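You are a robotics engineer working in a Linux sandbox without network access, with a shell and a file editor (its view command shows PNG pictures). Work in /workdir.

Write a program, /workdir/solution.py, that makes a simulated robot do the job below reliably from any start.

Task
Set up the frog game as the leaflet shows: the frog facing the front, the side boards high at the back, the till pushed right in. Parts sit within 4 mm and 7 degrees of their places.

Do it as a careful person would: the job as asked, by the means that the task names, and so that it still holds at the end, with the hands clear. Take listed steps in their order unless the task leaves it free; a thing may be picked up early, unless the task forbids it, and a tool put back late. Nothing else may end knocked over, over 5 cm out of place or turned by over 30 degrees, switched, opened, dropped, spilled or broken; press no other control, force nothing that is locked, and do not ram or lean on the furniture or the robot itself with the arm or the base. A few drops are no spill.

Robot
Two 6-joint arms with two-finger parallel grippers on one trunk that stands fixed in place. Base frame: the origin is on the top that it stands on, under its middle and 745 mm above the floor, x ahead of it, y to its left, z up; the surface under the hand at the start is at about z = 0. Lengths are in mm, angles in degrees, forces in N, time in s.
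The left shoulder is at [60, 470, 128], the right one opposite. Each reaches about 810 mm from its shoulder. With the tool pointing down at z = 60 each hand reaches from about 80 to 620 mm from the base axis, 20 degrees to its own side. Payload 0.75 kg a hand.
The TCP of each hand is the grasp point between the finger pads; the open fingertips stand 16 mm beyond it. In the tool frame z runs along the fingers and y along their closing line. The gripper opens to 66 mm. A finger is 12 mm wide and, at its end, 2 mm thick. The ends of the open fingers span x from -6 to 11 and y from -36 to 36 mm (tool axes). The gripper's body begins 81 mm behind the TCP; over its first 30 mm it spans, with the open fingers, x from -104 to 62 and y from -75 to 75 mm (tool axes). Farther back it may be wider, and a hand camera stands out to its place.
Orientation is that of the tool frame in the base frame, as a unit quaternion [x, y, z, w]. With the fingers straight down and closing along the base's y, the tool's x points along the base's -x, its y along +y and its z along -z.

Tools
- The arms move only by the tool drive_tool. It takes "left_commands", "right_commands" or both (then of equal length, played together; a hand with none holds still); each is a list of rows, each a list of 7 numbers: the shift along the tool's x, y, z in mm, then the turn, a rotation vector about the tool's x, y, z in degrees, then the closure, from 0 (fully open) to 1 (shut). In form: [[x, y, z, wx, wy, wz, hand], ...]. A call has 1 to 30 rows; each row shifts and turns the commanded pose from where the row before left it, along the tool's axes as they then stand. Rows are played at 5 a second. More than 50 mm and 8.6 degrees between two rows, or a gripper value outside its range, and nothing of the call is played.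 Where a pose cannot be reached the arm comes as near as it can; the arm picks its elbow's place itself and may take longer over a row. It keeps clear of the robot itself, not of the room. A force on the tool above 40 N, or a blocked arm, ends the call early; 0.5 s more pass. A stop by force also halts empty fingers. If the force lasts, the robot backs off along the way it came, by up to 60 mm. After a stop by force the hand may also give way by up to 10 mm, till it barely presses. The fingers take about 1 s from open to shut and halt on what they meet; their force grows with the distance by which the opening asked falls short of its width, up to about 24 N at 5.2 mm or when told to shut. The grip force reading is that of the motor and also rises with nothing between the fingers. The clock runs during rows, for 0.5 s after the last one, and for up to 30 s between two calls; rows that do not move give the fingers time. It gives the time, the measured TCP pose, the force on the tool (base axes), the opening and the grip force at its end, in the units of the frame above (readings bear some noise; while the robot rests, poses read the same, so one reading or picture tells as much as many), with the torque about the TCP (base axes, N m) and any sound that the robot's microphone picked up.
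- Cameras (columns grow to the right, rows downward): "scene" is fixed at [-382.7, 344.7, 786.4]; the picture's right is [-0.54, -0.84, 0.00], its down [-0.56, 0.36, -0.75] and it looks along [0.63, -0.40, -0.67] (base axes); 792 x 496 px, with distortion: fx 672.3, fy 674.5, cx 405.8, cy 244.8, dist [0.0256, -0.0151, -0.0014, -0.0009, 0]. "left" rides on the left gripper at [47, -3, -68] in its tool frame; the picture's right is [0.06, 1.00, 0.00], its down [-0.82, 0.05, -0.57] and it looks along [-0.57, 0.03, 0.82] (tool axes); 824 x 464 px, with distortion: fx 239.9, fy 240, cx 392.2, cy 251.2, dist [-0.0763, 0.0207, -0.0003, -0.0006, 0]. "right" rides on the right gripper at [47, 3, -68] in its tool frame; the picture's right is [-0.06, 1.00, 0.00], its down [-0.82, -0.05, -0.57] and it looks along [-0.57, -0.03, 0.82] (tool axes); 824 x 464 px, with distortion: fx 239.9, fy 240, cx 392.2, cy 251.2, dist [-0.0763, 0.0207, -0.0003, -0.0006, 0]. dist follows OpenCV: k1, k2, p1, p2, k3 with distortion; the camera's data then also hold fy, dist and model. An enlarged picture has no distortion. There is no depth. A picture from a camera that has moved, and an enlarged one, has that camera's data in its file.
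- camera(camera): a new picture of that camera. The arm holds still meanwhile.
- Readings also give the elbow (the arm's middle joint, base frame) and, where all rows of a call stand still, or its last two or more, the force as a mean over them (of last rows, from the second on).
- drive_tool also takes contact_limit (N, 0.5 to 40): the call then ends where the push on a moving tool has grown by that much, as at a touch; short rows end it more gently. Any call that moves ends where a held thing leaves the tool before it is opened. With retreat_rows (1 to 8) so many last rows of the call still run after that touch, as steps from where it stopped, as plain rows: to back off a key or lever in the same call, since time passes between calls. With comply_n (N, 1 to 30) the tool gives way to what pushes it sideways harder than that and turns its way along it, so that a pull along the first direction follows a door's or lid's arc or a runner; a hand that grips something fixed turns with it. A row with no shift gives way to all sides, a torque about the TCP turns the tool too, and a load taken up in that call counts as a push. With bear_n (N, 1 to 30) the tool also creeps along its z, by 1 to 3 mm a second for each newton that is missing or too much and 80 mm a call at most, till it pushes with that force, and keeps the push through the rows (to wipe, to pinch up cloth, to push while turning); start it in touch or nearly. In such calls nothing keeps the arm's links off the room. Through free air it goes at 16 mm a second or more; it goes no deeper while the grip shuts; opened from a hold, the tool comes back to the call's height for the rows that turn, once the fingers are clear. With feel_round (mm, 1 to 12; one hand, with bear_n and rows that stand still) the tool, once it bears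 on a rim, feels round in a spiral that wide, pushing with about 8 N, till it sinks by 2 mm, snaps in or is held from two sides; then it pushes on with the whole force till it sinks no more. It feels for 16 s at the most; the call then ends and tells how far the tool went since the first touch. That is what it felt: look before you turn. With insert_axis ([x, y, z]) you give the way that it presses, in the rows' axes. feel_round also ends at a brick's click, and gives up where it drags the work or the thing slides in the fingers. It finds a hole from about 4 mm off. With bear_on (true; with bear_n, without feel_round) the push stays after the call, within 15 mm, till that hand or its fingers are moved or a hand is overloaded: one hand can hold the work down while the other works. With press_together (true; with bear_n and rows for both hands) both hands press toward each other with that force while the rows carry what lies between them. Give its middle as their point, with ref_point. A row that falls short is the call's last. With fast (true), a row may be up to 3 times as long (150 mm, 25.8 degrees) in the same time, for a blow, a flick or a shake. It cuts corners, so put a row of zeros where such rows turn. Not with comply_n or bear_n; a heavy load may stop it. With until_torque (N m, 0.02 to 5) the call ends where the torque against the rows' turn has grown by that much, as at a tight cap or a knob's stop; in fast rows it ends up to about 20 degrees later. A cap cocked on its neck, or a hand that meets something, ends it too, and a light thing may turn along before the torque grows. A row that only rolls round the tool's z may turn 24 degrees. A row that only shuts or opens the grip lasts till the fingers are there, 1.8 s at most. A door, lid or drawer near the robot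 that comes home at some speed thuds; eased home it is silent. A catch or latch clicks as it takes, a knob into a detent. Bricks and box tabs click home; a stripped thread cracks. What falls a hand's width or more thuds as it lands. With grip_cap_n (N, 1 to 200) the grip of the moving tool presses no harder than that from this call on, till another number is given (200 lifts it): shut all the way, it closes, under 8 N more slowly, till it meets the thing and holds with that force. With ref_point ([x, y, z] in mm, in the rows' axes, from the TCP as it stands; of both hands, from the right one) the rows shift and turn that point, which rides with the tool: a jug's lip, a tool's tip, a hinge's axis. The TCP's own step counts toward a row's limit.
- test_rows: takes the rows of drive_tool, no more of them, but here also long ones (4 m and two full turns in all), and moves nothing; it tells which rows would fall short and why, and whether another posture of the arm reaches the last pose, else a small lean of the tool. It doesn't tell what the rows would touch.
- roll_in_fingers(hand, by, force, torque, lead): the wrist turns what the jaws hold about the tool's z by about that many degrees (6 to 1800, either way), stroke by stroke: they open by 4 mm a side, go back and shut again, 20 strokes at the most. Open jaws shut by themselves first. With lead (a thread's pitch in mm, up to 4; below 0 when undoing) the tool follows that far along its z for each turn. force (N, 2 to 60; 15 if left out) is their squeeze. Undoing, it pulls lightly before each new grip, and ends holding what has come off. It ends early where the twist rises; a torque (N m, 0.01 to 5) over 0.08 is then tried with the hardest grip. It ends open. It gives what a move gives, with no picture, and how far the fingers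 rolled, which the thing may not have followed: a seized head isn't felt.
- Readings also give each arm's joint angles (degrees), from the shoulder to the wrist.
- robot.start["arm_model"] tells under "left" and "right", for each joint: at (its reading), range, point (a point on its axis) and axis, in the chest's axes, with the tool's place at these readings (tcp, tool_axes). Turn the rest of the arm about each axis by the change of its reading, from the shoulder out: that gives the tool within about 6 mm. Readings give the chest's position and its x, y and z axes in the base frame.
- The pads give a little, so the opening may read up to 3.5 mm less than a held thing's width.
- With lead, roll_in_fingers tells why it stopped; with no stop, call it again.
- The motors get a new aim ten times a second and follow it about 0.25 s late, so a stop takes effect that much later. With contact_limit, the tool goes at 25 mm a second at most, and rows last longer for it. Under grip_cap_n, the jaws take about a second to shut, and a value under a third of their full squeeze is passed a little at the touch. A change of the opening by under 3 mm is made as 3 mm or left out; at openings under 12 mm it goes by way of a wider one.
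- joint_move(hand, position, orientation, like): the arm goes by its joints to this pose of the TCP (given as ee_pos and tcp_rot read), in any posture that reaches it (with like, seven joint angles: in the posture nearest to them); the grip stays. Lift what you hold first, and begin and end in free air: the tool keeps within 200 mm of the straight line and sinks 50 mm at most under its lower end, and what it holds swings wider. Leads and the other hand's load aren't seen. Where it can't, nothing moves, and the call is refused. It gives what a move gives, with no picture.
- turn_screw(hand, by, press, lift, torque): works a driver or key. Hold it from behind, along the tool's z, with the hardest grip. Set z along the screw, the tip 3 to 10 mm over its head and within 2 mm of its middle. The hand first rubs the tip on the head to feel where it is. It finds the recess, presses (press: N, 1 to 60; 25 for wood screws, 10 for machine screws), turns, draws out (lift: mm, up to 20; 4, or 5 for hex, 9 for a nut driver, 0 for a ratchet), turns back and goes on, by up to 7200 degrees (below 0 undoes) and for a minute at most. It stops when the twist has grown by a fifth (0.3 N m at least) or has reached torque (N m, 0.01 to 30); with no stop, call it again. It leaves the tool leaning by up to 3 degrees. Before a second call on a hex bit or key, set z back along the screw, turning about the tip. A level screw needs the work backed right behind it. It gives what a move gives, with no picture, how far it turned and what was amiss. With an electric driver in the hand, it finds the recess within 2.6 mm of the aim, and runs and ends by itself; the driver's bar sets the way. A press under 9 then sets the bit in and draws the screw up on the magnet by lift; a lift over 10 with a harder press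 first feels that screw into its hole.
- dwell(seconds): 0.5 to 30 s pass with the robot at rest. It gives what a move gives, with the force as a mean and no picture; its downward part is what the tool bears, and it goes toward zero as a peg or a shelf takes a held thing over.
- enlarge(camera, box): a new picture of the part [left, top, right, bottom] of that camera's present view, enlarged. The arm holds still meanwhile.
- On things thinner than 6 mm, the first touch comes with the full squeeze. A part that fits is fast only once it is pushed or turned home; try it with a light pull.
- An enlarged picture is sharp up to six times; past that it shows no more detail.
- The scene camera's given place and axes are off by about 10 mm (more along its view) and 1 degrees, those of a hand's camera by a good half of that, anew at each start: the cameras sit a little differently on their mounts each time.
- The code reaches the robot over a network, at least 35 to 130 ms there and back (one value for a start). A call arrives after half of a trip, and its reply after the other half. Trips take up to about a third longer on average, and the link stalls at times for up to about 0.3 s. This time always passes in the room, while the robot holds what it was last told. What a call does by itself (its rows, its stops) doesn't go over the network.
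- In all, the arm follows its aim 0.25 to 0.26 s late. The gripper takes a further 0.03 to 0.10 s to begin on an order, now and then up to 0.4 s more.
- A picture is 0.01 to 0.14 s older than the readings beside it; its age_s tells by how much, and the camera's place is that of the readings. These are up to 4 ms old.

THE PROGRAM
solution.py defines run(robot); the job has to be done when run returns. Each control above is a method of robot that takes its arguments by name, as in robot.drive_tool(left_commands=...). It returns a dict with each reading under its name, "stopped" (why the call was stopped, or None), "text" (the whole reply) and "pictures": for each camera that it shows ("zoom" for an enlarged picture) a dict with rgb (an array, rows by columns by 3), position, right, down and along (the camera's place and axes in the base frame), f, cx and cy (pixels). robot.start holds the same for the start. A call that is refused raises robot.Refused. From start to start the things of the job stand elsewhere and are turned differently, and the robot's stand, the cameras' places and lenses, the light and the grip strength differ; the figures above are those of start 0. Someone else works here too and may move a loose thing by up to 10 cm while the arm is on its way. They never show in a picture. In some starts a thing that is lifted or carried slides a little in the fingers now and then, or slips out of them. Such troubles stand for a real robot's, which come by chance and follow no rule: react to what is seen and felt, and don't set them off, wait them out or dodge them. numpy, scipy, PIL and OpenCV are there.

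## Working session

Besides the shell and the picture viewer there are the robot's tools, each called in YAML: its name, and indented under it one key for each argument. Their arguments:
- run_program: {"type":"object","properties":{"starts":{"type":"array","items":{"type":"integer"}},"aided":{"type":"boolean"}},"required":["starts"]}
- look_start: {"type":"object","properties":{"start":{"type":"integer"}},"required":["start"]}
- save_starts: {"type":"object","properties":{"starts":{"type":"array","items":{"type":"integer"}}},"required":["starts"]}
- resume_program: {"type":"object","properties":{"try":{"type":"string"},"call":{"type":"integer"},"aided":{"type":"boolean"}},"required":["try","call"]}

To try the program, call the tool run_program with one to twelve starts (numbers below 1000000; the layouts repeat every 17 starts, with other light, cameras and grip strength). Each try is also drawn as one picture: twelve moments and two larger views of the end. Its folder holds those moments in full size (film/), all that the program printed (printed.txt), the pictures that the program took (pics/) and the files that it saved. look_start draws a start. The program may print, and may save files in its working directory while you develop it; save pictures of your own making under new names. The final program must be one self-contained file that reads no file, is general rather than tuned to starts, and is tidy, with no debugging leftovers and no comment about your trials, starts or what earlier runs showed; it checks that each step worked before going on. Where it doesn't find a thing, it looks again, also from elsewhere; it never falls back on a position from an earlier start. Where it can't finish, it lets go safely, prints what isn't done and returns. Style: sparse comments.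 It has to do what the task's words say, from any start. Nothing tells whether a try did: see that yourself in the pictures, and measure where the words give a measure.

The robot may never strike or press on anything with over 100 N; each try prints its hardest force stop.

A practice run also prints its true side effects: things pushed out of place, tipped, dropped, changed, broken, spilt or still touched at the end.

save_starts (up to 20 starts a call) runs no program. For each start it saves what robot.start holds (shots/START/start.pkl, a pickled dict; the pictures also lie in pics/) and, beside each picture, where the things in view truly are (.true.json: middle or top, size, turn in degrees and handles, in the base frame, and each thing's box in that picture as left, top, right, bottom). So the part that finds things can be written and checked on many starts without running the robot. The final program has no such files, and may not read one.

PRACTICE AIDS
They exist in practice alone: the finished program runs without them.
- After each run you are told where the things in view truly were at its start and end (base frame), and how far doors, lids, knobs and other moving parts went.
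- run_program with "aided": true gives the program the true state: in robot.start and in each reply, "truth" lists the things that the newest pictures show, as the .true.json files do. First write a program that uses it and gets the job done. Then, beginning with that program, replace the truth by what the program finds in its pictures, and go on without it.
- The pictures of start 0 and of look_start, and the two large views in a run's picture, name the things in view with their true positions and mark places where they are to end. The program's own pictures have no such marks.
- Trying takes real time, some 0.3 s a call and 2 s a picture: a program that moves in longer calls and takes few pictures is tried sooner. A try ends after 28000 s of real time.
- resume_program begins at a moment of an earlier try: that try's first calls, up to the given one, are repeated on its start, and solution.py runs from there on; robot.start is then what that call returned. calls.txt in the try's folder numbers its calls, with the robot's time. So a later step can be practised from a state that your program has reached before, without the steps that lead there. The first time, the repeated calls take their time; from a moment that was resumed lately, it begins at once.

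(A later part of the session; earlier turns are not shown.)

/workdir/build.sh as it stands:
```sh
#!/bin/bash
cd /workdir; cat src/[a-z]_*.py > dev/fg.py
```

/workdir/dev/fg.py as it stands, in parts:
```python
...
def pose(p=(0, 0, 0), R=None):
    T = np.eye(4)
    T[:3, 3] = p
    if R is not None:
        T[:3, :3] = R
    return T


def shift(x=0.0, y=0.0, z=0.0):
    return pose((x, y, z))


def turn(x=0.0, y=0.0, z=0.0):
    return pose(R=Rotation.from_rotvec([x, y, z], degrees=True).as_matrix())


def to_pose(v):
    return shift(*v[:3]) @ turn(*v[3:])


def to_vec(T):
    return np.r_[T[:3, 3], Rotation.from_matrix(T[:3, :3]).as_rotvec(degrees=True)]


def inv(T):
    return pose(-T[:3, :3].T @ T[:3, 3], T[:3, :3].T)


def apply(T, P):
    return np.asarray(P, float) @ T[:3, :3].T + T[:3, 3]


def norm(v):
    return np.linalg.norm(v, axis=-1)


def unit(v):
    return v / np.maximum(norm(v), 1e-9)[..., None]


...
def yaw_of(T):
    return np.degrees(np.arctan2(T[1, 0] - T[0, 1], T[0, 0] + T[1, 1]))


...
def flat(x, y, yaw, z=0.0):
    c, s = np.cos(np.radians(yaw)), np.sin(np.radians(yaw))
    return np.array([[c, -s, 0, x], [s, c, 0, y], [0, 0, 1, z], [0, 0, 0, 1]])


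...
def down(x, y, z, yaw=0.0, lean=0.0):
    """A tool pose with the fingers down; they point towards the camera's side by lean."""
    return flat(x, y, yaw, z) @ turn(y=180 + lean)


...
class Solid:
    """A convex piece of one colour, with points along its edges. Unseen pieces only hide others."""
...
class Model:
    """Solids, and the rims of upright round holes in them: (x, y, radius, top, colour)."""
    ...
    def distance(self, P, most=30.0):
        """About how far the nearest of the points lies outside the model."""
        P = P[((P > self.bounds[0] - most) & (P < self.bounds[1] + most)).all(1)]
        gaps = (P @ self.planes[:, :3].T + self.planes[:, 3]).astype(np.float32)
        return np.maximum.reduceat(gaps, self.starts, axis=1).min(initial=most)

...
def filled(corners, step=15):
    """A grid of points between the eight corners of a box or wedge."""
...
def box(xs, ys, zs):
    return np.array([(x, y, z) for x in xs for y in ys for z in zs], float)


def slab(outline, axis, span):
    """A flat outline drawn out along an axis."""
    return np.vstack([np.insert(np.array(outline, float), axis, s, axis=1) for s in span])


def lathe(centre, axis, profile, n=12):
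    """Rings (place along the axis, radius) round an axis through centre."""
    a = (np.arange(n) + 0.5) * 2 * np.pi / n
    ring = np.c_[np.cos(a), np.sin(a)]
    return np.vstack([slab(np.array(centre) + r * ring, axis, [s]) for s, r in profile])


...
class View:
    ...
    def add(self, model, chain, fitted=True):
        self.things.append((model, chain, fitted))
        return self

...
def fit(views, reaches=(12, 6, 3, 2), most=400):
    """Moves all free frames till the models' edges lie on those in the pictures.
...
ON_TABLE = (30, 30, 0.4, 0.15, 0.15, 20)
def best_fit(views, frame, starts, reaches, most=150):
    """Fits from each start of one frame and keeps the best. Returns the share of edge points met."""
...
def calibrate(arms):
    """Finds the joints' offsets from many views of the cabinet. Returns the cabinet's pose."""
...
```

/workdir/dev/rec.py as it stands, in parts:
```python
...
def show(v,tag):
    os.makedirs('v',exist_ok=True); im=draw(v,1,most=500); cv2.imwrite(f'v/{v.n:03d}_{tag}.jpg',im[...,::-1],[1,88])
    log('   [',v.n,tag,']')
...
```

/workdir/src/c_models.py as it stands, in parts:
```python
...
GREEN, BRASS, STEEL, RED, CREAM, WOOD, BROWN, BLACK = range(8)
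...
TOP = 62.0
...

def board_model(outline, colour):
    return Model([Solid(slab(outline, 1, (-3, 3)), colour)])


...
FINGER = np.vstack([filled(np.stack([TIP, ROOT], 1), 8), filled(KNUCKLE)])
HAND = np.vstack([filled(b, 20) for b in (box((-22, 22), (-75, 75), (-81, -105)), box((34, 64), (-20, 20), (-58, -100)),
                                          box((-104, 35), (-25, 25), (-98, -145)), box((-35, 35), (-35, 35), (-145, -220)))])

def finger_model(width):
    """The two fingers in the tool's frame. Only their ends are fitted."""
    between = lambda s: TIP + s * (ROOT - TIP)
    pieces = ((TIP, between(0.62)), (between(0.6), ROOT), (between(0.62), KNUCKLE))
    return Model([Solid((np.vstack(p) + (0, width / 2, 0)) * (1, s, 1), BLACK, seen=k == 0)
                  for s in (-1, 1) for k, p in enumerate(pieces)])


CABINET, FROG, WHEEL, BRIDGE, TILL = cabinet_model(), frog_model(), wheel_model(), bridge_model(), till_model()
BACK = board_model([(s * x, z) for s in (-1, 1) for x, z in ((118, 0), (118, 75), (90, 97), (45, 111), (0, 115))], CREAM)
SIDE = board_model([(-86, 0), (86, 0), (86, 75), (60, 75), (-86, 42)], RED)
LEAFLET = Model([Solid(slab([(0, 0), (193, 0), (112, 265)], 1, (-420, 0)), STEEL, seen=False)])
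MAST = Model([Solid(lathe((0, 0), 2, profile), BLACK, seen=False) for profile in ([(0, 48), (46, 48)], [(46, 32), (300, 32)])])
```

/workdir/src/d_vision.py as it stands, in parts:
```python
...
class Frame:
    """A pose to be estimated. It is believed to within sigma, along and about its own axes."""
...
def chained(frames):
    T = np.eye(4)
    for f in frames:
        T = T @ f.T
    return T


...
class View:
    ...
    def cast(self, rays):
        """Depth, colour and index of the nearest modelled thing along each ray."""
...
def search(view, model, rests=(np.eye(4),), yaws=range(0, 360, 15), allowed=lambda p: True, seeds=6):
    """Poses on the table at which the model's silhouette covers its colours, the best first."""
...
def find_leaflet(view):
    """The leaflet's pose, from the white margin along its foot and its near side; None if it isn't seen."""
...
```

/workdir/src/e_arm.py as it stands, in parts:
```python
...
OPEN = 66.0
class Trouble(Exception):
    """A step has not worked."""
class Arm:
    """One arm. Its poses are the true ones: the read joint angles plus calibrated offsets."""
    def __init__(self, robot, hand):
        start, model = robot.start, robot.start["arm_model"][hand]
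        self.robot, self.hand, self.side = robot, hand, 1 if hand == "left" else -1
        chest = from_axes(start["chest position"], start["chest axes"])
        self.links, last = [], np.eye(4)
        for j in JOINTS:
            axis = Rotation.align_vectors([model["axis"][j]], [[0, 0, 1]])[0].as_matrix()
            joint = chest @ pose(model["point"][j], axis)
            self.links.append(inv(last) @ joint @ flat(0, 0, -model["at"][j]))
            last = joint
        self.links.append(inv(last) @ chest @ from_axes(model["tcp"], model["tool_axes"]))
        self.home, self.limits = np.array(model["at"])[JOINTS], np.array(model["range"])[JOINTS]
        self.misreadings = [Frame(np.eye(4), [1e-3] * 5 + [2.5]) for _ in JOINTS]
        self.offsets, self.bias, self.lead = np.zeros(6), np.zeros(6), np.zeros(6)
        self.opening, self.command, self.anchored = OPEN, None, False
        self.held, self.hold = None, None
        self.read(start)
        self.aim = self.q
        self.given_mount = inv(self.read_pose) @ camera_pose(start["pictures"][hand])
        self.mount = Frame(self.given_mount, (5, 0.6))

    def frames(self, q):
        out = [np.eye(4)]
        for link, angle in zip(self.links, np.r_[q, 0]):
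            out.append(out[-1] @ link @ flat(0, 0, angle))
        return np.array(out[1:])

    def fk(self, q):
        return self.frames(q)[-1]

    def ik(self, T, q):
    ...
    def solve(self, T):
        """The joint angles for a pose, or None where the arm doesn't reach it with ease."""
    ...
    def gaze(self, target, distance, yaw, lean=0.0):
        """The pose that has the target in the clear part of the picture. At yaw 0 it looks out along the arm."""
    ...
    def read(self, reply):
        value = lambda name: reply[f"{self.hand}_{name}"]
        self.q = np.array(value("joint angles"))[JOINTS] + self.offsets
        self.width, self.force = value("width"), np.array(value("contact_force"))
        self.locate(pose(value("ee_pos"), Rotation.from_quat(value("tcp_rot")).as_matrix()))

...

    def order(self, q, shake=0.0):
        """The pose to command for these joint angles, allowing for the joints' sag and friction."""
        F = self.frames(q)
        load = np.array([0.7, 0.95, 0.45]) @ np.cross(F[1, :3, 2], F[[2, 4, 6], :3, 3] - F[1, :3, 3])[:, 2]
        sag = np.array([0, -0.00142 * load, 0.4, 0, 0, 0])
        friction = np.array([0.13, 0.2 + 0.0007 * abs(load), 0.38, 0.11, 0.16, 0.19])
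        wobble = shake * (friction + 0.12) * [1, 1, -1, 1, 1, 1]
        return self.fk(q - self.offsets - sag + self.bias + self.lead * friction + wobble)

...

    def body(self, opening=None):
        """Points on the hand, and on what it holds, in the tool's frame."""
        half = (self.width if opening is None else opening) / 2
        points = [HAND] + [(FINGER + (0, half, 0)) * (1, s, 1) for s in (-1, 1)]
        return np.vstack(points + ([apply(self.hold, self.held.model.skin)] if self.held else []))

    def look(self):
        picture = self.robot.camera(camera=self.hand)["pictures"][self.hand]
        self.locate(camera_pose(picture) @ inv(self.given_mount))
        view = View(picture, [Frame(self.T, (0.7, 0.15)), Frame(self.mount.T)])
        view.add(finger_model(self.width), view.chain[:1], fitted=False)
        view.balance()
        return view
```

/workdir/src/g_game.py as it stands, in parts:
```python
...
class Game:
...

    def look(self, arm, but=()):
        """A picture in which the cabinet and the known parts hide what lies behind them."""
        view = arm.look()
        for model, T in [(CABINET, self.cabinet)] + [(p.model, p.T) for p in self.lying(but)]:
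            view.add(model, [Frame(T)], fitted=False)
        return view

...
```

View /tmp/a.png

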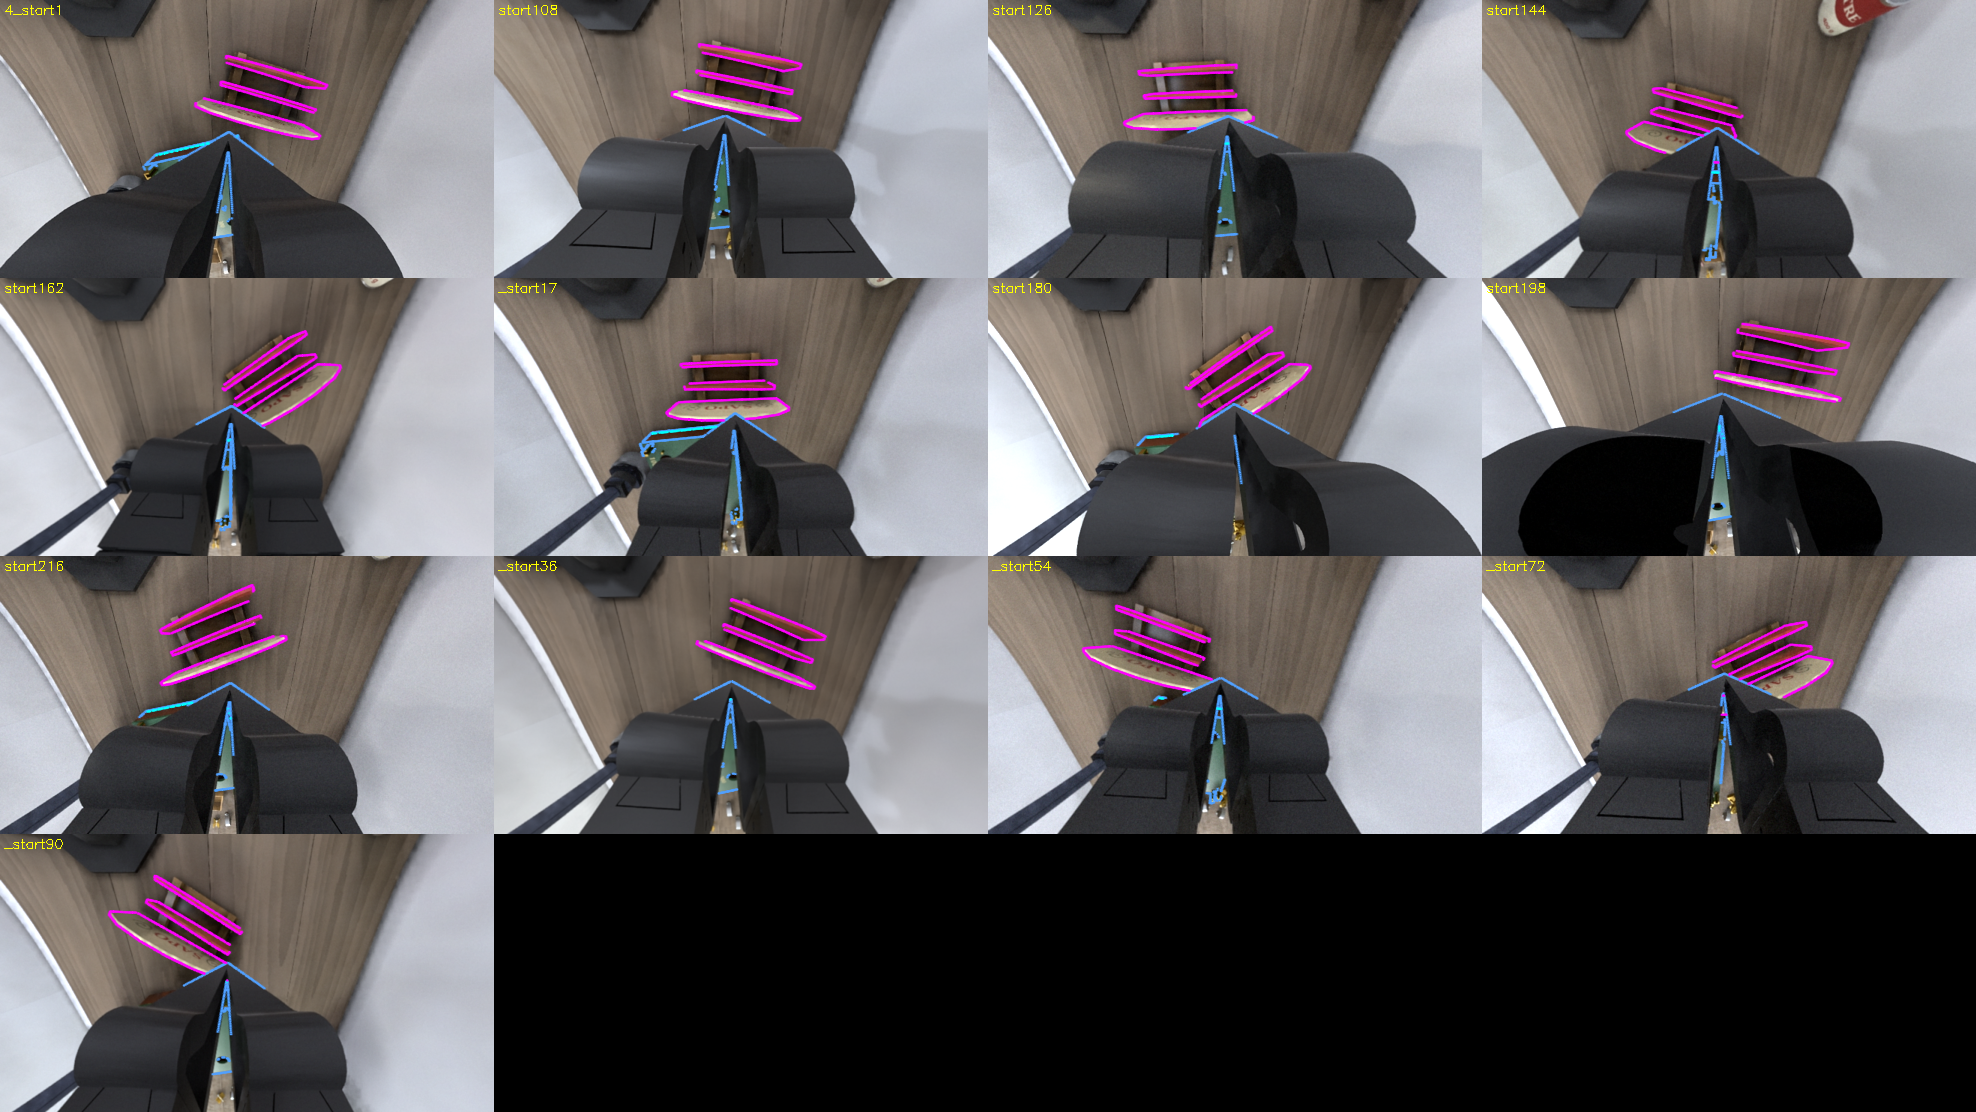

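```bash
cd /workdir && python - <<'E'
s=open('src/c_models.py').read()
old=s[s.index("HAND = np.vstack"):s.index("def finger_model")]
s=s.replace(old,'''BLOCKS = (box((-22, 22), (-75, 75), (-81, -105)), box((34, 64), (-20, 20), (-58, -100)),
          box((-104, 35), (-25, 25), (-98, -145)), box((-35, 35), (-35, 35), (-145, -220)))
HAND = np.vstack([filled(b, 14) for b in BLOCKS])


''')
old=s[s.index("LEAFLET = Model"):]
s=s.replace(old,'''BODY = obstacle(*BLOCKS)
RACK = obstacle(box((-75, 75), (-60, 60), (0, 24)))
LEAFLET = obstacle(slab([(0, 0), (193, 0), (112, 265)], 1, (-414, 6)))
MAST = obstacle(lathe((0, 0), 2, [(0, 48), (46, 48)]), lathe((0, 0), 2, [(46, 32), (600, 32)]))
ARM_FOOT = obstacle(lathe((0, 0), 2, [(0, 95), (130, 95), (250, 70)]))

''')
s=s.replace('''def board_model(outline, colour):''','''def obstacle(*pieces):
    return Model([Solid(p, BLACK, seen=False) for p in pieces])


def board_model(outline, colour):''')
open('src/c_models.py','w').write(s)

s=open('src/e_arm.py').read()
old=s[s.index("    def order(self"):s.index("    def body(self")]
s=s.replace(old,'''    def order(self, q):
        """The pose to command for these joint angles, allowing for the joints' sag and friction."""
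        F = self.frames(q)
        load = np.array([0.7, 0.95, 0.45]) @ np.cross(F[1, :3, 2], F[[2, 4, 6], :3, 3] - F[1, :3, 3])[:, 2]
        sag = np.array([0, -0.00142 * load, 0.4, 0, 0, 0])
        friction = np.array([0.13, 0.2 + 0.0007 * abs(load), 0.38, 0.11, 0.16, 0.19])
        return self.fk(q - self.offsets - sag + self.bias + self.lead * friction)

    def anchor(self):
        """Rows are steps from the commanded pose, so that pose has to be set outright first."""
        self.aim, self.lead, self.bias = self.q, np.zeros(6), np.zeros(6)
        self.command = self.order(self.aim)
        try:
            self.read(self.robot.joint_move(hand=self.hand, position=self.command[:3, 3].tolist(),
                                            orientation=Rotation.from_matrix(self.command[:3, :3]).as_quat().tolist()))
        except self.robot.Refused:
            self.command = self.read_pose

    def play(self, path):
        """Runs through joint angles, a row each."""
        rows = []
        for q in path:
            self.lead, self.aim = np.clip(self.lead + 10 * (q - self.aim), -1, 1), q
            step = inv(self.command) @ self.order(q)
            size = to_vec(step)
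            for left in range(int(max(norm(size[:3]) / 45, norm(size[3:]) / 8)) + 1, 0, -1):
                row = to_vec(step) / left
                step, self.command = inv(to_pose(row)) @ step, self.command @ to_pose(row)
                rows.append(row.tolist() + [float(1 - self.opening / OPEN)])
        for k in range(0, len(rows), 30):
            reply = self.robot.drive_tool(**{self.hand + "_commands": rows[k:k + 30]})
            self.read(reply)
            if reply["stopped"] or "out of reach" in reply["text"]:
                self.anchor()
                raise Trouble(f"the {self.hand} arm was stopped: {reply['stopped'] or 'out of reach'}")
        if self.held and not self.holds():
            raise Trouble(f"the {self.held.name} has slipped out of the fingers")

    def holds(self):
        return max(self.grasp.width - 6, 0.8) < self.width < self.grasp.width + 3

    def reach(self, goal):
        q = self.solve(goal)
        if q is None:
            raise Trouble(f"the {self.hand} arm does not reach")
        return q

    def line(self, goal, step, start=None):
        """Joint angles along a straight line of the TCP, starting and ending gently."""
        a, b = self.aim if start is None else start, self.reach(goal)
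        p, d = self.fk(a)[:3, 3], goal[:3, 3] - self.fk(a)[:3, 3]
        n = int(1.5 * max(norm(d), 5 * np.abs(b - a).max()) / step) + 1
        path = []
        for s in 0.5 - 0.5 * np.cos(np.pi * np.arange(1, n + 1) / n):
            q = a + s * (b - a)
            path.append(self.ik(pose(p + s * d, self.fk(q)[:3, :3]), q))
        return path + [b]

    def go(self, goal, step=35):
        self.play(self.line(goal, step))

    def approach(self, goal, points=((0, 0, 0),), tolerance=1.5):
        """Comes down to the goal, again and again, learning the joints' sag, till points of the tool are in place."""
        # Every joint moves on the way down, so friction always holds it back by the same amount.
        above = self.reach(shift(z=20) @ goal) + [0.6, 0, 0, 0.6, 0, 0.6]
        for attempt in range(4):
            if attempt:
                self.bias = self.bias + 0.7 * (self.aim - self.q)
            self.play(self.line(self.fk(above), 20) + self.line(goal, 6, above))
            miss = apply(self.T, points) - apply(goal, points)
            log("  approach", miss.ravel())
            if norm(miss[:, :2]).max() < tolerance and np.abs(miss[:, 2]).max() < 2:
                break

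    def grip(self, opening):
        self.opening = opening
        self.play([self.aim] * 7)

''')
s=s.replace('''        self.opening, self.command, self.anchored = OPEN, None, False
        self.held, self.hold = None, None
''','''        self.opening, self.command = OPEN, None
        self.held, self.grasp, self.hold = None, None, None
''')
old=s[s.index("    def body(self"):s.index("    def look(self")]
s=s.replace(old,'''    def body(self, opening=None):
        """Points on the hand, and on what it holds, in the tool's frame."""
        half = (max(self.width, self.opening) if opening is None else opening) / 2
        points = [HAND] + [(FINGER + (0, half, 0)) * (1, s, 1) for s in (-1, 1)]
        return np.vstack(points + ([apply(self.hold, self.held.model.skin)] if self.held else []))

    def things(self, T=None):
        """The hand, its load and the forearm as models with their poses, with the tool at T."""
        T = self.T if T is None else T
        elbow, wrist = self.frames(self.ik(T, self.q) if self.solve(T) is None else self.solve(T))[[2, 4], :3, 3]
        cube = box(*[(-35, 35)] * 3)
        things = [(BODY, T), (finger_model(self.width), T), (obstacle(np.vstack([cube + elbow, cube + wrist])), np.eye(4))]
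        return things + ([(self.held.model, T @ self.hold)] if self.held else [])

''')
open('src/e_arm.py','w').write(s)
E
git init -q . 2>/dev/null; printf 'runs\nshots\npics\nstart0\n__pycache__\n' > .gitignore; git add -A >/dev/null 2>&1; git commit -qm "before rewrite" 2>&1 | tail -1
cat > src/g_parts.py <<'E'
# ---------------------------------------------------------------- the parts, their grasps and their ways in

LEANS = (0, 10, -10, 20, -20, 30, -30, 40, -40)


class Grasp:
    """A tool pose in a part's frame, the width that the jaws meet there, and how little it is liked."""

    def __init__(self, T, width, opening, cost):
        self.T, self.width, self.opening, self.cost = T, width, opening, cost


def grasps(model, point, depth, yaws, width, opening, cost=0.0, leans=LEANS):
    """Grasps from above with the pads on the point and the fingertips depth beyond it."""
    poses = [(down(*point, yaw, lean) @ shift(-3, 0, depth - 16 - 0.07 * abs(lean)), lean) for yaw in yaws for lean in leans]
    return [Grasp(T, width, opening, cost + 0.3 * abs(lean)) for T, lean in poses
            if BODY.distance(apply(inv(T), model.skin)) > 6]


class Part:
    """seat: its place on the cabinet. way: the poses by which it gets there, from the seat.

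    keys: its points that have to meet the cabinet. rest: how it stands before the job.
    """

    def __init__(self, name, model, hand, seat, way, keys, grasps, rest=np.eye(4), twofold=True):
        self.name, self.model, self.hand, self.way, self.grasps, self.rest = name, model, hand, way, grasps, rest
        self.seats = [seat, seat @ turn(z=180)][:1 + twofold]
        self.seat, self.keys = seat, np.array(keys, float)
        self.yaws = range(0, 180 if twofold else 360, 15)
        self.T, self.seated, self.passing = None, False, None


def board(name, model, hand, seat, slot, grasps):
    """One end goes in first and is brought up to the end of its slot; then the other end fits."""
    end = model.bounds[1, 0]
    tilted = lambda x, z: shift(end + x, 0, z) @ turn(y=np.degrees(6 / end)) @ shift(-end)
    way = [tilted(-3, 38), tilted(-3, 25), tilted(2.5, 25), shift(1, 0, 22), shift(z=-2)]
    return Part(name, model, hand, seat, way, [(-end, 0, 0), (end, 0, 0)], grasps, shift(0, slot, 9), model is BACK)


def game_parts():
    """The parts in the leaflet's order."""
    ends = lambda x: [(-x, 0, 0), (x, 0, 0)]
    lowered = lambda *heights: [shift(z=z) for z in heights]
    along, across = (90, -90), (0, 180)
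    frog = Part("frog", FROG, "right", shift(0, 35, TOP), lowered(17, 4.5, -2), ends(20),
                grasps(FROG, (0, 0, 7), 4, along, 54, 66), twofold=False)
    wheel = Part("paddle wheel", WHEEL, "right", shift(0, -60, TOP + 24), lowered(27, 15, 6, -2), ends(21),
                 grasps(WHEEL, (0, 0, 0), 9, along, 58, 66) + grasps(WHEEL, (0, 0, 0), 12, across, 29, 48, 15),
                 shift(z=14.5))
    bridges = [Part(f"{side} bridge", BRIDGE, "right", shift(x, -60, TOP), lowered(17, 4.5, -2), ends(29),
                    grasps(BRIDGE, (0, 0, 37), 19, across, 18, 40)) for side, x in (("left", -85), ("right", 85))]
    back = board("back board", BACK, "left", shift(0, 100.2, TOP), -42,
                 [g for x in (0, -30, 30) for g in grasps(BACK, (x, 0, 101 - 0.1 * abs(x)), 14, across, 6, 26, 0.3 * abs(x))])
    right = board("right side board", SIDE, "right", flat(131.1, 0, 90, TOP), 0,
                  grasps(SIDE, (-36, 0, 40), 13, [180], 6, 26, leans=(30, 35, 40)))
    right.passing = grasps(SIDE, (64, 0, 61), 14, [0], 6, 26, leans=(15, 20))
    left = board("left side board", SIDE, "left", flat(-131.1, 0, 90, TOP), 42, grasps(SIDE, (8, 0, 49), 14, across, 6, 26))
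    till = Part("till", TILL, "right", shift(0, -110, 7), [shift(0, y, z) for y, z in ((-93, 4.5), (-72, 4.5), (-31, 2))],
                [(-48, 84, 0), (48, 84, 0)],
                grasps(TILL, (20, -2, 30), 12, across, 12, 26) + grasps(TILL, (46, 18, 27), 12, along, 4, 20, 5),
                twofold=False)
    return [frog, wheel, *bridges, back, right, left, till]


E
cat > src/h_table.py <<'E'
# ---------------------------------------------------------------- what is where, and getting about

def room(things, P):
    return min(model.distance(apply(inv(T), P), 60) for model, T in things)


def crowding(clearance, wanted=15):
    return 3 * max(wanted - clearance, 0) + 30 * max(2 - clearance, 0)


def level(T):
    return flat(*T[:2, 3], yaw_of(T))


class Table:
    """Keeps track of the things on the table, and moves the arms among them."""

    def __init__(self, robot):
        self.right, self.left = Arm(robot, "right"), Arm(robot, "left")
        self.cabinet = self.leaflet = self.rack = None
        self.parts = game_parts()
        self.boards, self.till = self.parts[4:7], self.parts[7]

    def other(self, arm):
        return self.left if arm is self.right else self.right

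    def lying(self, but=None):
        return [p for p in self.parts if p.T is not None and p not in (but, self.left.held, self.right.held)]

    def things(self, but=None):
        """Models and poses of all that stands on the table."""
        fixed = [(CABINET, self.cabinet), (MAST, np.eye(4)), (LEAFLET, self.leaflet), (RACK, self.rack)]
        return [t for t in fixed if t[1] is not None] + [(p.model, p.T) for p in self.lying(but)]

    def obstacles(self, but=None):
        return self.things(but) + [(ARM_FOOT, shift(*a.links[0][:2, 3])) for a in (self.left, self.right)]

    def move_cabinet(self, T):
        for part in self.parts:
            if part.seated:
                part.T = T @ inv(self.cabinet) @ part.T
        self.cabinet = T

    def travel(self, arm, goal):
        """Goes to the goal over whatever is in the way."""
        start, body, things = arm.fk(arm.aim), arm.body(), self.obstacles() + self.other(arm).things()
        lifted = lambda T, z: shift(z=max(0, z - T[2, 3])) @ T
        near = norm(start[:2, 3] - goal[:2, 3]) < 30 and norm(to_vec(inv(start) @ goal)[3:]) < 15
        ways = []
        for z in np.arange(min(start[2, 3], goal[2, 3]), 330, 20):
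            a, b = lifted(start, z), lifted(goal, z)
            if arm.solve(b) is not None and (z <= start[2, 3] or arm.solve(a) is not None):
                path = arm.line(b, 40, arm.ik(a, arm.aim))
                ways.append((min(room(things, apply(arm.fk(q), body)) for q in path), a, b))
                if ways[-1][0] >= 25 or near:
                    break
        if not ways:
            raise Trouble(f"the {arm.hand} arm does not reach")
        clearance, *stops = next(w for w in ways if w[0] >= max(w[0] for w in ways) - 2)
        log("  travel", arm.hand, goal[:3, 3].round(), "z", stops[0][2, 3], "room", clearance)
        path = [arm.aim]
        for T in (*stops, goal):
            if norm(to_vec(inv(arm.fk(path[-1])) @ T)) > 0.05:
                path += arm.line(T, 35, path[-1])
        arm.play(path)

    def park(self, arm):
        self.travel(arm, down(230, 340 * arm.side, 240))

    def watch(self, arm, part, T, axis, things=()):
        """Brings the camera to where it sees the part at T well, as nearly along the axis as may be."""
        P = apply(T, part.model.skin)
        target = (apply(T, part.keys).mean(0) + P.mean(0)) / 2
        things = self.obstacles(part) + list(things)
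        arm.opening, options = 40, []
        for yaw in range(-160, 161, 20):
            for lean in (-45, -30, -10, 25, 50):
                goal = arm.gaze(target, 170 + 0.4 * np.ptp(part.model.bounds[:, 0]), yaw, lean)
                if arm.solve(goal) is None:
                    continue
                camera = goal @ arm.mount.T
                eye, (x, y, z) = camera[:3, 3], apply(inv(camera), P).T
                seen = (np.abs(x) < 1.3 * z) & (y > -0.9 * z) & (y < -0.12 * z)
                for model, at in things:
                    if model not in (part.model, ARM_FOOT):
                        seen &= model.cast(apply(inv(at), eye), (P - eye) @ at[:3, :3])[0] > 0.98
                cost = crowding(room(things, apply(goal, arm.body())), 50) + 0.05 * abs(yaw)
                options.append((cost - 100 * seen.mean() * (0.4 + abs(unit(target - eye) @ axis)), yaw, lean, goal))
        for cost, yaw, lean, goal in sorted(options, key=lambda o: o[0])[:3]:
            log("  watch", arm.hand, cost, yaw, lean)
            try:
                return self.travel(arm, goal)
            except Trouble:
                continue
        raise Trouble(f"the {arm.hand} camera cannot get a view of the {part.name}")

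    # ------------------------------------------------------------ looking

    def look(self, arm, but=None):
        """A picture in which the known things hide what lies behind them."""
        view = arm.look()
        for model, T in self.things(but) + self.other(arm).things():
            if model is not RACK:
                view.add(model, [Frame(T)], fitted=False)
        return view

    def spot(self, view, model, rests, yaws, near=None):
        """The pose at which the picture shows this model on the table, or None."""
        def allowed(p):
            return -50 < p[0] < 600 and abs(p[1]) < 600 and (near is None or norm(p[:2] - near[:2]) < 160)

        found = []
        for cover, T in search(view, model, rests, yaws, allowed):
            if cover > 0.08 and sum(norm(T[:2, 3] - other[:2, 3]) < 25 for _, _, other in found) < 3:
                frame = Frame(T, ON_TABLE)
                view.add(model, [frame])
                met = best_fit([view], frame, [T], (12, 8, 4, 3, 2), 200)
                view.things.pop()
                found.append((cover + 2 * met, met, frame.T))
        found.sort(key=lambda f: -f[0])
        log("  spot", [(round(float(s), 2), T[:2, 3].round()) for s, _, T in found[:4]])
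        return found[0][2] if found and found[0][0] > 1.55 else None

    def survey(self, wanted):
        """Looks over the table on the right till the wanted parts are found."""
        arm = self.right
        arm.opening = 40
        for target, yaw in (((330, -280), 140), ((310, -340), 30), ((170, -290), 40), ((390, -240), 60), ((260, -440), -80)):
            missing = [p for p in wanted if p.T is None]
            if not missing:
                return
            self.travel(arm, arm.gaze(np.r_[target, 0], 300, yaw, 10))
            view = self.look(arm)
            if self.leaflet is None:
                self.leaflet = find_leaflet(view)
                if self.leaflet is not None:
                    view.add(LEAFLET, [Frame(self.leaflet)], fitted=False)
            for part in missing:
                log(" ", part.name)
                part.T = self.spot(view, part.model, [part.rest], part.yaws)
                if part.T is not None:
                    view.add(part.model, [Frame(part.T)], fitted=False)
            show(view, "survey")

    def find_rack(self):
        """Finds the boards that still stand in their rack."""
        arm, boards = self.left, [p for p in self.boards if not p.seated]
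        model = Model([Solid(apply(p.rest, p.model.points), p.model.solid_colours[0]) for p in boards[::-1]])
        self.rack, arm.opening = None, 40
        for part in boards:
            part.T = None
        for target, yaw in (((290, 240), -50), ((290, 260), 130), ((400, 280), -40), ((180, 250), -20), ((300, 380), 90)):
            self.travel(arm, arm.gaze(np.r_[target, 40], 320, yaw, 0))
            view = self.look(arm)
            self.rack = self.spot(view, model, [np.eye(4)], range(0, 360, 10))
            if self.rack is not None:
                show(view.add(model, [Frame(self.rack)]), "rack")
                for part in boards:
                    part.T = self.rack @ part.rest
                return

    def find(self, part):
        if part in self.boards:
            self.find_rack()
        else:
            self.survey([part])
        if part.T is None:
            raise Trouble(f"the {part.name} was not found")

    def refit(self, arm, part):
        """Measures a lying part anew from where the arm stands."""
        view = self.look(arm, but=part)
        frame = Frame(part.T, ON_TABLE)
        view.add(part.model, [frame])
        met = best_fit([view], frame, [part.T], (14, 8, 4, 3, 2), 300)
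        log("refit", part.name, met, to_vec(inv(part.T) @ frame.T))
        show(view, "refit")
        part.T = arm.T @ inv(view.chain[0].T) @ frame.T
        if met < 0.45:
            part.T = None
            raise Trouble(f"the {part.name} is not where it was")

    def sight(self, arms, part=None):
        """Measures the cabinet, and a part on it or in the first arm's hand, as that arm's readings have them."""
        arm, views = arms[0], [a.look() for a in arms]
        tool, cabinet = views[0].chain[0], Frame(level(self.cabinet), (2, 2, 0.3, 0.05, 0.05, 0.7))
        for view, a in zip(views, arms):
            for p in self.lying(but=part):
                view.add(p.model, [cabinet, Frame(inv(self.cabinet) @ p.T)] if p.seated else [Frame(p.T)], False)
            view.add(MAST, [], False)
            if a is not arm:
                view.add(finger_model(arm.width), [tool]).add(BODY, [tool], False)
        if arm.held:
            slip = Frame(np.eye(4), (4, 0.3, 4, 0.7, 6, 0.7))
            chain = [tool, slip, Frame(arm.hold)]
        elif part:
            slip = Frame(np.eye(4), (3, 3))
            chain = [cabinet, Frame(inv(self.cabinet) @ part.T), slip]
        for view in views:
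            view.add(CABINET, [cabinet])
            if part:
                view.add(part.model, chain)
        met = fit(views, (16, 10, 6, 3, 2, 2), 300)
        seen = arm.T @ inv(tool.T)
        log("sight", [(round(float(s), 2), n) for s, n in met.values()], "cab", to_vec(inv(self.cabinet) @ seen @ cabinet.T),
            "slip", to_vec(slip.T) if part else "", slip.spread if part else "")
        for view in views:
            show(view, "sight")
        if met[CABINET][0] < 0.45 and met[CABINET][1] > 40:
            raise Trouble("the cabinet is not where it was")
        self.move_cabinet(seen @ cabinet.T)
        if part:
            if met[part.model][0] < 0.4:
                raise Trouble(f"the {part.name} is not where it should be")
            part.T = seen @ chained(chain)
            if arm.held:
                arm.hold = slip.T @ arm.hold


E
rm src/g_game.py; cat > src/i_game.py <<'E'
# ---------------------------------------------------------------- the job

class Game(Table):
    def plan(self, arm, part, T, choice, things=(), placing=True):
        """The grasp that leaves most room, both with the part at T and on its way into its seat."""
        things, options = list(things), []
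        for grasp in choice:
            hand, take = arm.body(grasp.opening), T @ grasp.T
            if any(arm.solve(shift(z=z) @ take) is None for z in (0, 70)):
                continue
            cost = grasp.cost + crowding(room(things, apply(take, hand))) + 0.01 * abs(arm.solve(take)[5])
            for seat in part.seats if placing else [None]:
                extra = 0
                if placing:
                    first, last = (self.cabinet @ seat @ step @ grasp.T for step in (part.way[0], part.way[-1]))
                    if any(arm.solve(G) is None for G in (shift(z=30) @ first, last)):
                        continue
                    extra = crowding(room(self.obstacles(part), np.vstack([apply(G, hand[hand[:, 2] < 0]) for G in (first, last)])))
                    extra += 0.01 * abs(arm.solve(last)[5])
                options.append((cost + extra, grasp, seat))
        if not options:
            raise Trouble(f"the {arm.hand} arm has no grasp for the {part.name}")
        cost, grasp, seat = min(options, key=lambda o: o[0])
        log("plan", part.name, cost, to_vec(inv(turn(y=180)) @ grasp.T)[3:], grasp.width)
        if placing:
            part.seat = seat
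        return grasp

    def close_on(self, arm, part, grasp):
        """Shuts the fingers on the part, which they centre and square."""
        off = to_vec(inv(arm.T) @ part.T @ grasp.T)
        arm.grasp = grasp
        arm.grip(0)
        log("grasp off", off, "width", arm.width)
        if not arm.holds():
            grasp.cost += 10
            raise Trouble(f"the {part.name} was not gripped")
        arm.held, arm.hold = part, to_pose(off * [1, 0, 1, 0, 1, 0]) @ inv(grasp.T)

    def let_go(self, arm):
        part, arm.held = arm.held, None
        part.T = arm.T @ arm.hold
        arm.grip(min(arm.grasp.opening, arm.grasp.width + 12))
        arm.go(shift(z=40) @ arm.fk(arm.aim), 15)
        arm.bias = np.zeros(6)

    def pick(self, arm, part, choice, placing=True):
        if part.T is None:
            self.find(part)
        for _ in range(4):
            before = part.T
            grasp = self.plan(arm, part, part.T, choice, self.obstacles(part), placing)
            arm.opening = grasp.opening
            self.travel(arm, shift(z=65) @ part.T @ grasp.T)
            self.refit(arm, part)
            if norm(to_vec(inv(before) @ part.T)) < 8:
                break
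        arm.approach(shift(z=35) @ part.T @ grasp.T)
        self.refit(arm, part)
        arm.go(part.T @ grasp.T, 8)
        self.close_on(arm, part, grasp)
        arm.go(shift(z=50) @ arm.fk(arm.aim), 15)

    def set_down(self, arm, things=()):
        """Stands the held part on a free patch of the table."""
        part, things = arm.held, self.obstacles() + list(things)
        now, options = arm.T @ arm.hold, []
        for x in range(180, 440, 25):
            for y in range(-180, -460, -25):
                T = flat(x, -y * arm.side, yaw_of(now)) @ part.rest
                goal = T @ inv(arm.hold)
                cost = crowding(room(things, apply(goal, arm.body())), 40) + 0.1 * norm(T[:2, 3] - now[:2, 3])
                options.append((cost, goal))
        goal = next((g for _, g in sorted(options, key=lambda o: o[0]) if arm.solve(g) is not None), None)
        if goal is None:
            raise Trouble(f"there is no room for the {part.name}")
        self.travel(arm, shift(z=45) @ goal)
        arm.go(shift(z=-2) @ goal, 8)
        self.let_go(arm)
        part.T = goal @ arm.hold

    def hand_over(self, giver, taker):
        """Passes a board from hand to hand, clear of the table's things."""
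        part, things, options = giver.held, self.obstacles(), []
        for x in (440, 400, 360, 320):
            for y in (0, 50, -50):
                for z in (60, 120, 210):
                    for yaw in (90, 70, 110):
                        T = flat(x, y, yaw, z)
                        tools = (T @ inv(giver.hold), T @ part.grasps[0].T)
                        clearance = min(room(things, apply(G, a.body())) for G, a in zip(tools, (giver, taker)))
                        options.append((crowding(clearance, 40) + 0.05 * (z + abs(y) + abs(yaw - 90)), T, tools))
        for cost, T, tools in sorted(options, key=lambda o: o[0]):
            if all(a.solve(shift(z=z) @ G) is not None for G, a in zip(tools, (giver, taker)) for z in (0, 80)):
                break
        log("meeting", cost, T[:3, 3], yaw_of(T))
        self.watch(taker, part, T, T[:3, 1], giver.things(tools[0]))
        self.travel(giver, tools[0])
        self.sight([giver, taker], part)
        giver.go(T @ inv(giver.hold), 15)
        self.sight([giver, taker], part)
        grasp = self.plan(taker, part, part.T, part.grasps, things + giver.things()[:3])
        taker.opening = grasp.opening
        self.travel(taker, shift(z=60) @ part.T @ grasp.T)
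        taker.approach(shift(z=35) @ part.T @ grasp.T)
        taker.go(part.T @ grasp.T, 8)
        self.close_on(taker, part, grasp)
        self.let_go(giver)

    def off_course(self, part, step):
        """How far the part's keys are from where this step of its way wants them, in the seat's axes."""
        return apply(inv(self.cabinet @ part.seat) @ part.T, part.keys) - apply(step, part.keys)

    def insert(self, arms, part):
        """Lines the held part up and takes it along its way. False where it doesn't get in."""
        arm = arms[0]
        tool = lambda step: self.cabinet @ part.seat @ step @ inv(arm.hold)
        for _ in range(3):
            arm.approach(tool(part.way[0]), apply(arm.hold, part.keys), 0.7)
            self.sight(arms, part)
            miss = self.off_course(part, part.way[0])
            log("lined up", miss.ravel())
            if norm(miss[:, :2]).max() < 1 and np.abs(miss[:, 2]).max() < 3:
                break
        for step in part.way[1:]:
            arm.go(tool(step), 5)
            self.sight(arms, part)
            log("step", self.off_course(part, step).ravel(), arm.force)
            if norm(self.off_course(part, step)).max() > 4.5:
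                arm.go(tool(part.way[0]), 8)
                return False
        return True

    def place(self, arm, part):
        arms, T = [arm], self.cabinet @ part.seat @ part.way[0]
        if part is not self.till:
            arms.append(self.other(arm))
            tool = T @ inv(arm.hold)
            self.watch(arms[1], part, T, tool[:3, 1], arm.things(tool) + arm.things(shift(z=30) @ tool)[:1])
        self.travel(arm, shift(z=30) @ T @ inv(arm.hold))
        self.sight(arms, part)
        if not any(self.insert(arms, part) for _ in range(4)):
            raise Trouble(f"the {part.name} does not go in")
        self.let_go(arm)
        if part is self.till:
            self.push_home(arm, part)
        else:
            self.sight(arms, part)
        miss = self.off_course(part, np.eye(4))
        log("released", miss.ravel())
        if norm(miss).max() > 3:
            raise Trouble(f"the {part.name} does not sit in its place")
        part.seated = True

    # ------------------------------------------------------------ the till

    def turned(self, angle):
        """The cabinet as it stands after a pull at its front right post has turned it by the angle."""
        return self.cabinet @ shift(-54, 35) @ turn(z=angle) @ shift(54, -35)

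    def turn_cabinet(self, wanted):
        """Turns the cabinet by its front right post till wanted(), the angle still to go, is used up."""
        arm, choice = self.right, grasps(CABINET, (131.1, -84.5, TOP + 22), 10, (90, -90), 15, 32, leans=LEANS[:7])
        options = []
        for grasp in choice:
            ends = [T @ grasp.T for T in (self.cabinet, self.turned(wanted()))]
            if all(arm.solve(shift(z=z) @ G) is not None for G in ends for z in (0, 70)):
                clearance = room(self.obstacles(), apply(ends[0], HAND))
                options.append((grasp.cost + crowding(clearance, 25) + 0.05 * max(abs(arm.solve(G)[5]) for G in ends), grasp))
        if not options:
            raise Trouble("the cabinet's post is out of reach")
        grasp = arm.grasp = min(options, key=lambda o: o[0])[1]
        arm.opening = grasp.opening
        self.travel(arm, shift(z=70) @ self.cabinet @ grasp.T)
        self.sight([arm])
        arm.approach(shift(z=40) @ self.cabinet @ grasp.T)
        arm.go(self.cabinet @ grasp.T, 8)
        arm.grip(0)
        log("post", arm.width, wanted())
        if not arm.holds():
            raise Trouble("the cabinet's post was not gripped")
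        for _ in range(12):
            angle = np.clip(wanted(), -8, 8)
            if abs(angle) < 1:
                break
            post = inv(self.cabinet) @ arm.T
            motion = self.turned(angle) @ inv(self.cabinet)
            arm.go(motion @ arm.fk(arm.aim), 6)
            self.move_cabinet(level(arm.T @ inv(post)))
            self.sight([arm])
            log("turned", angle, self.cabinet[:2, 3], yaw_of(self.cabinet), arm.force)
        arm.go(arm.T, 6)
        arm.grip(grasp.opening)
        arm.go(shift(z=70) @ arm.fk(arm.aim), 15)
        self.sight([arm])

    def clear_lane(self):
        """The robot's own mast may stand where the till has to start from; then the cabinet is turned away."""
        till, arm = self.till, self.right
        lane = np.vstack([apply(till.seat @ step, TILL.skin) for step in till.way])

        def wanted():
            return next((a for a in range(45) if MAST.distance(apply(self.turned(a), lane)) > 12), 45)

        self.park(self.left)
        if wanted() > 0:
            swept = [(CABINET, self.turned(a)) for a in np.linspace(0, wanted() + 3, 5)]
            if till.T is None:
                self.find(till)
            if room(swept, apply(till.T, TILL.skin)) < 30:
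                self.pick(arm, till, till.grasps, placing=False)
                self.set_down(arm, swept)
            self.turn_cabinet(wanted)

    def push_home(self, arm, till):
        """Pushes at the till's front with the shut fingers till it meets the cabinet."""
        arm.opening, seat, options = 0, self.cabinet @ till.seat, []
        hand = arm.body(0)
        for yaw in (0, 90, 180, -90):
            for lean in LEANS[:5]:
                tool = down(26, 0, 20, yaw, lean) @ shift(-3, 0, -16)
                P = apply(tool, hand)
                tool = shift(y=-8 - P[P[:, 2] < 42, 1].max()) @ tool
                ends = [seat @ shift(y=y) @ tool for y in (-45, 0)]
                if all(arm.solve(shift(z=z) @ G) is not None for G in ends for z in (0, 60)):
                    clearance = room(self.obstacles(till), np.vstack([apply(G, hand) for G in ends]))
                    options.append((crowding(clearance, 25) + 0.05 * abs(arm.solve(ends[1])[5]), tool))
        if not options:
            raise Trouble("the till's front is out of reach")
        tool = min(options, key=lambda o: o[0])[1]
        at = lambda y, z=0: self.cabinet @ till.seat @ shift(0, y, z) @ tool
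        for beyond in (3, 6, 10):
            out = self.off_course(till, np.eye(4))[:, 1].min() - 12
            self.travel(arm, at(out, 50))
            arm.go(at(out), 10)
            arm.go(at(beyond), 4)
            log("pushed", to_vec(inv(at(0)) @ arm.T), arm.force)
            arm.go(at(-15), 8)
            arm.go(at(-15, 50), 15)
            till.T = self.cabinet @ till.seat
            self.watch(arm, till, till.T @ shift(y=-84), np.array([0, 0, 1]))
            self.sight([arm], till)
            arm.opening = 0
            if self.off_course(till, np.eye(4))[:, 1].min() > -1.5:
                return

    # ------------------------------------------------------------ step by step

    def fit_in(self, part):
        arm = getattr(self, part.hand)
        if part is self.till:
            self.clear_lane()
        if part.passing:
            self.pick(self.other(arm), part, part.passing, placing=False)
            self.hand_over(self.other(arm), arm)
        else:
            self.pick(arm, part, part.grasps)
        self.place(arm, part)

    def recover(self):
        for arm in (self.right, self.left):
            if arm.held:
                arm.held.T = None
            arm.held = None
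            arm.grip(40 if arm.width < 35 else 66)
            arm.go(shift(z=50) @ arm.T, 15)
            self.park(arm)

    def run(self):
        self.cabinet = calibrate([self.right, self.left])
        start = self.cabinet
        self.survey(self.parts[:4] + [self.till])
        self.find_rack()
        for part in self.parts:
            log("=====", part.name)
            try:
                self.fit_in(part)
            except Trouble as trouble:
                print(part.name, trouble)
                log("TROUBLE", trouble)
                self.recover()
        log("cabinet moved", to_vec(inv(start) @ self.cabinet))
        for arm in (self.right, self.left):
            self.park(arm)
E
./build.sh; cat /tmp/u10.py | head -60
```

```text
bash: line 240: git: command not found
import sys,time; sys.path.insert(0,'/workdir/dev')
from off import *
for run in RUNS:
    d=load(run); r=Rob(); r.start=dict(d['start'],pictures={h:loadpic(f"{d['run']}/pics/000_{h}.png") for h in ('left','right')})
    g=Game(r); g.cabinet=d['C']; TT=truths(d); o=[]
    for p in g.parts:
        k=[i for i,t in enumerate(TT) if t[1] is p.model][0]; p.T=TT.pop(k)[2]
    t=time.time()
    for p in g.parts:
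        G,S=g.plan(g.right,p); i=[k for k,x in enumerate(p.grasps) if x is G][0]; take=p.T@G; put=g.cabinet@S@G
        o.append(f"{p.name[:5]} x{p.T[0,3]:.0f} lean{LEANS[i%7]} yaw{wrap(np.degrees(np.arctan2(take[1,1],take[0,1]))-90):.0f}>{wrap(np.degrees(np.arctan2(put[1,1],put[0,1]))-90):.0f}")
    print(run[-8:],' | '.join(o),round(time.time()-t,1))
a=g.right; print(a.ik(a.order(a.q),a.q)-a.q, g.left.ik(g.left.order(g.left.q),g.left.q)-g.left.q,len(HAND),len(FINGER))
```

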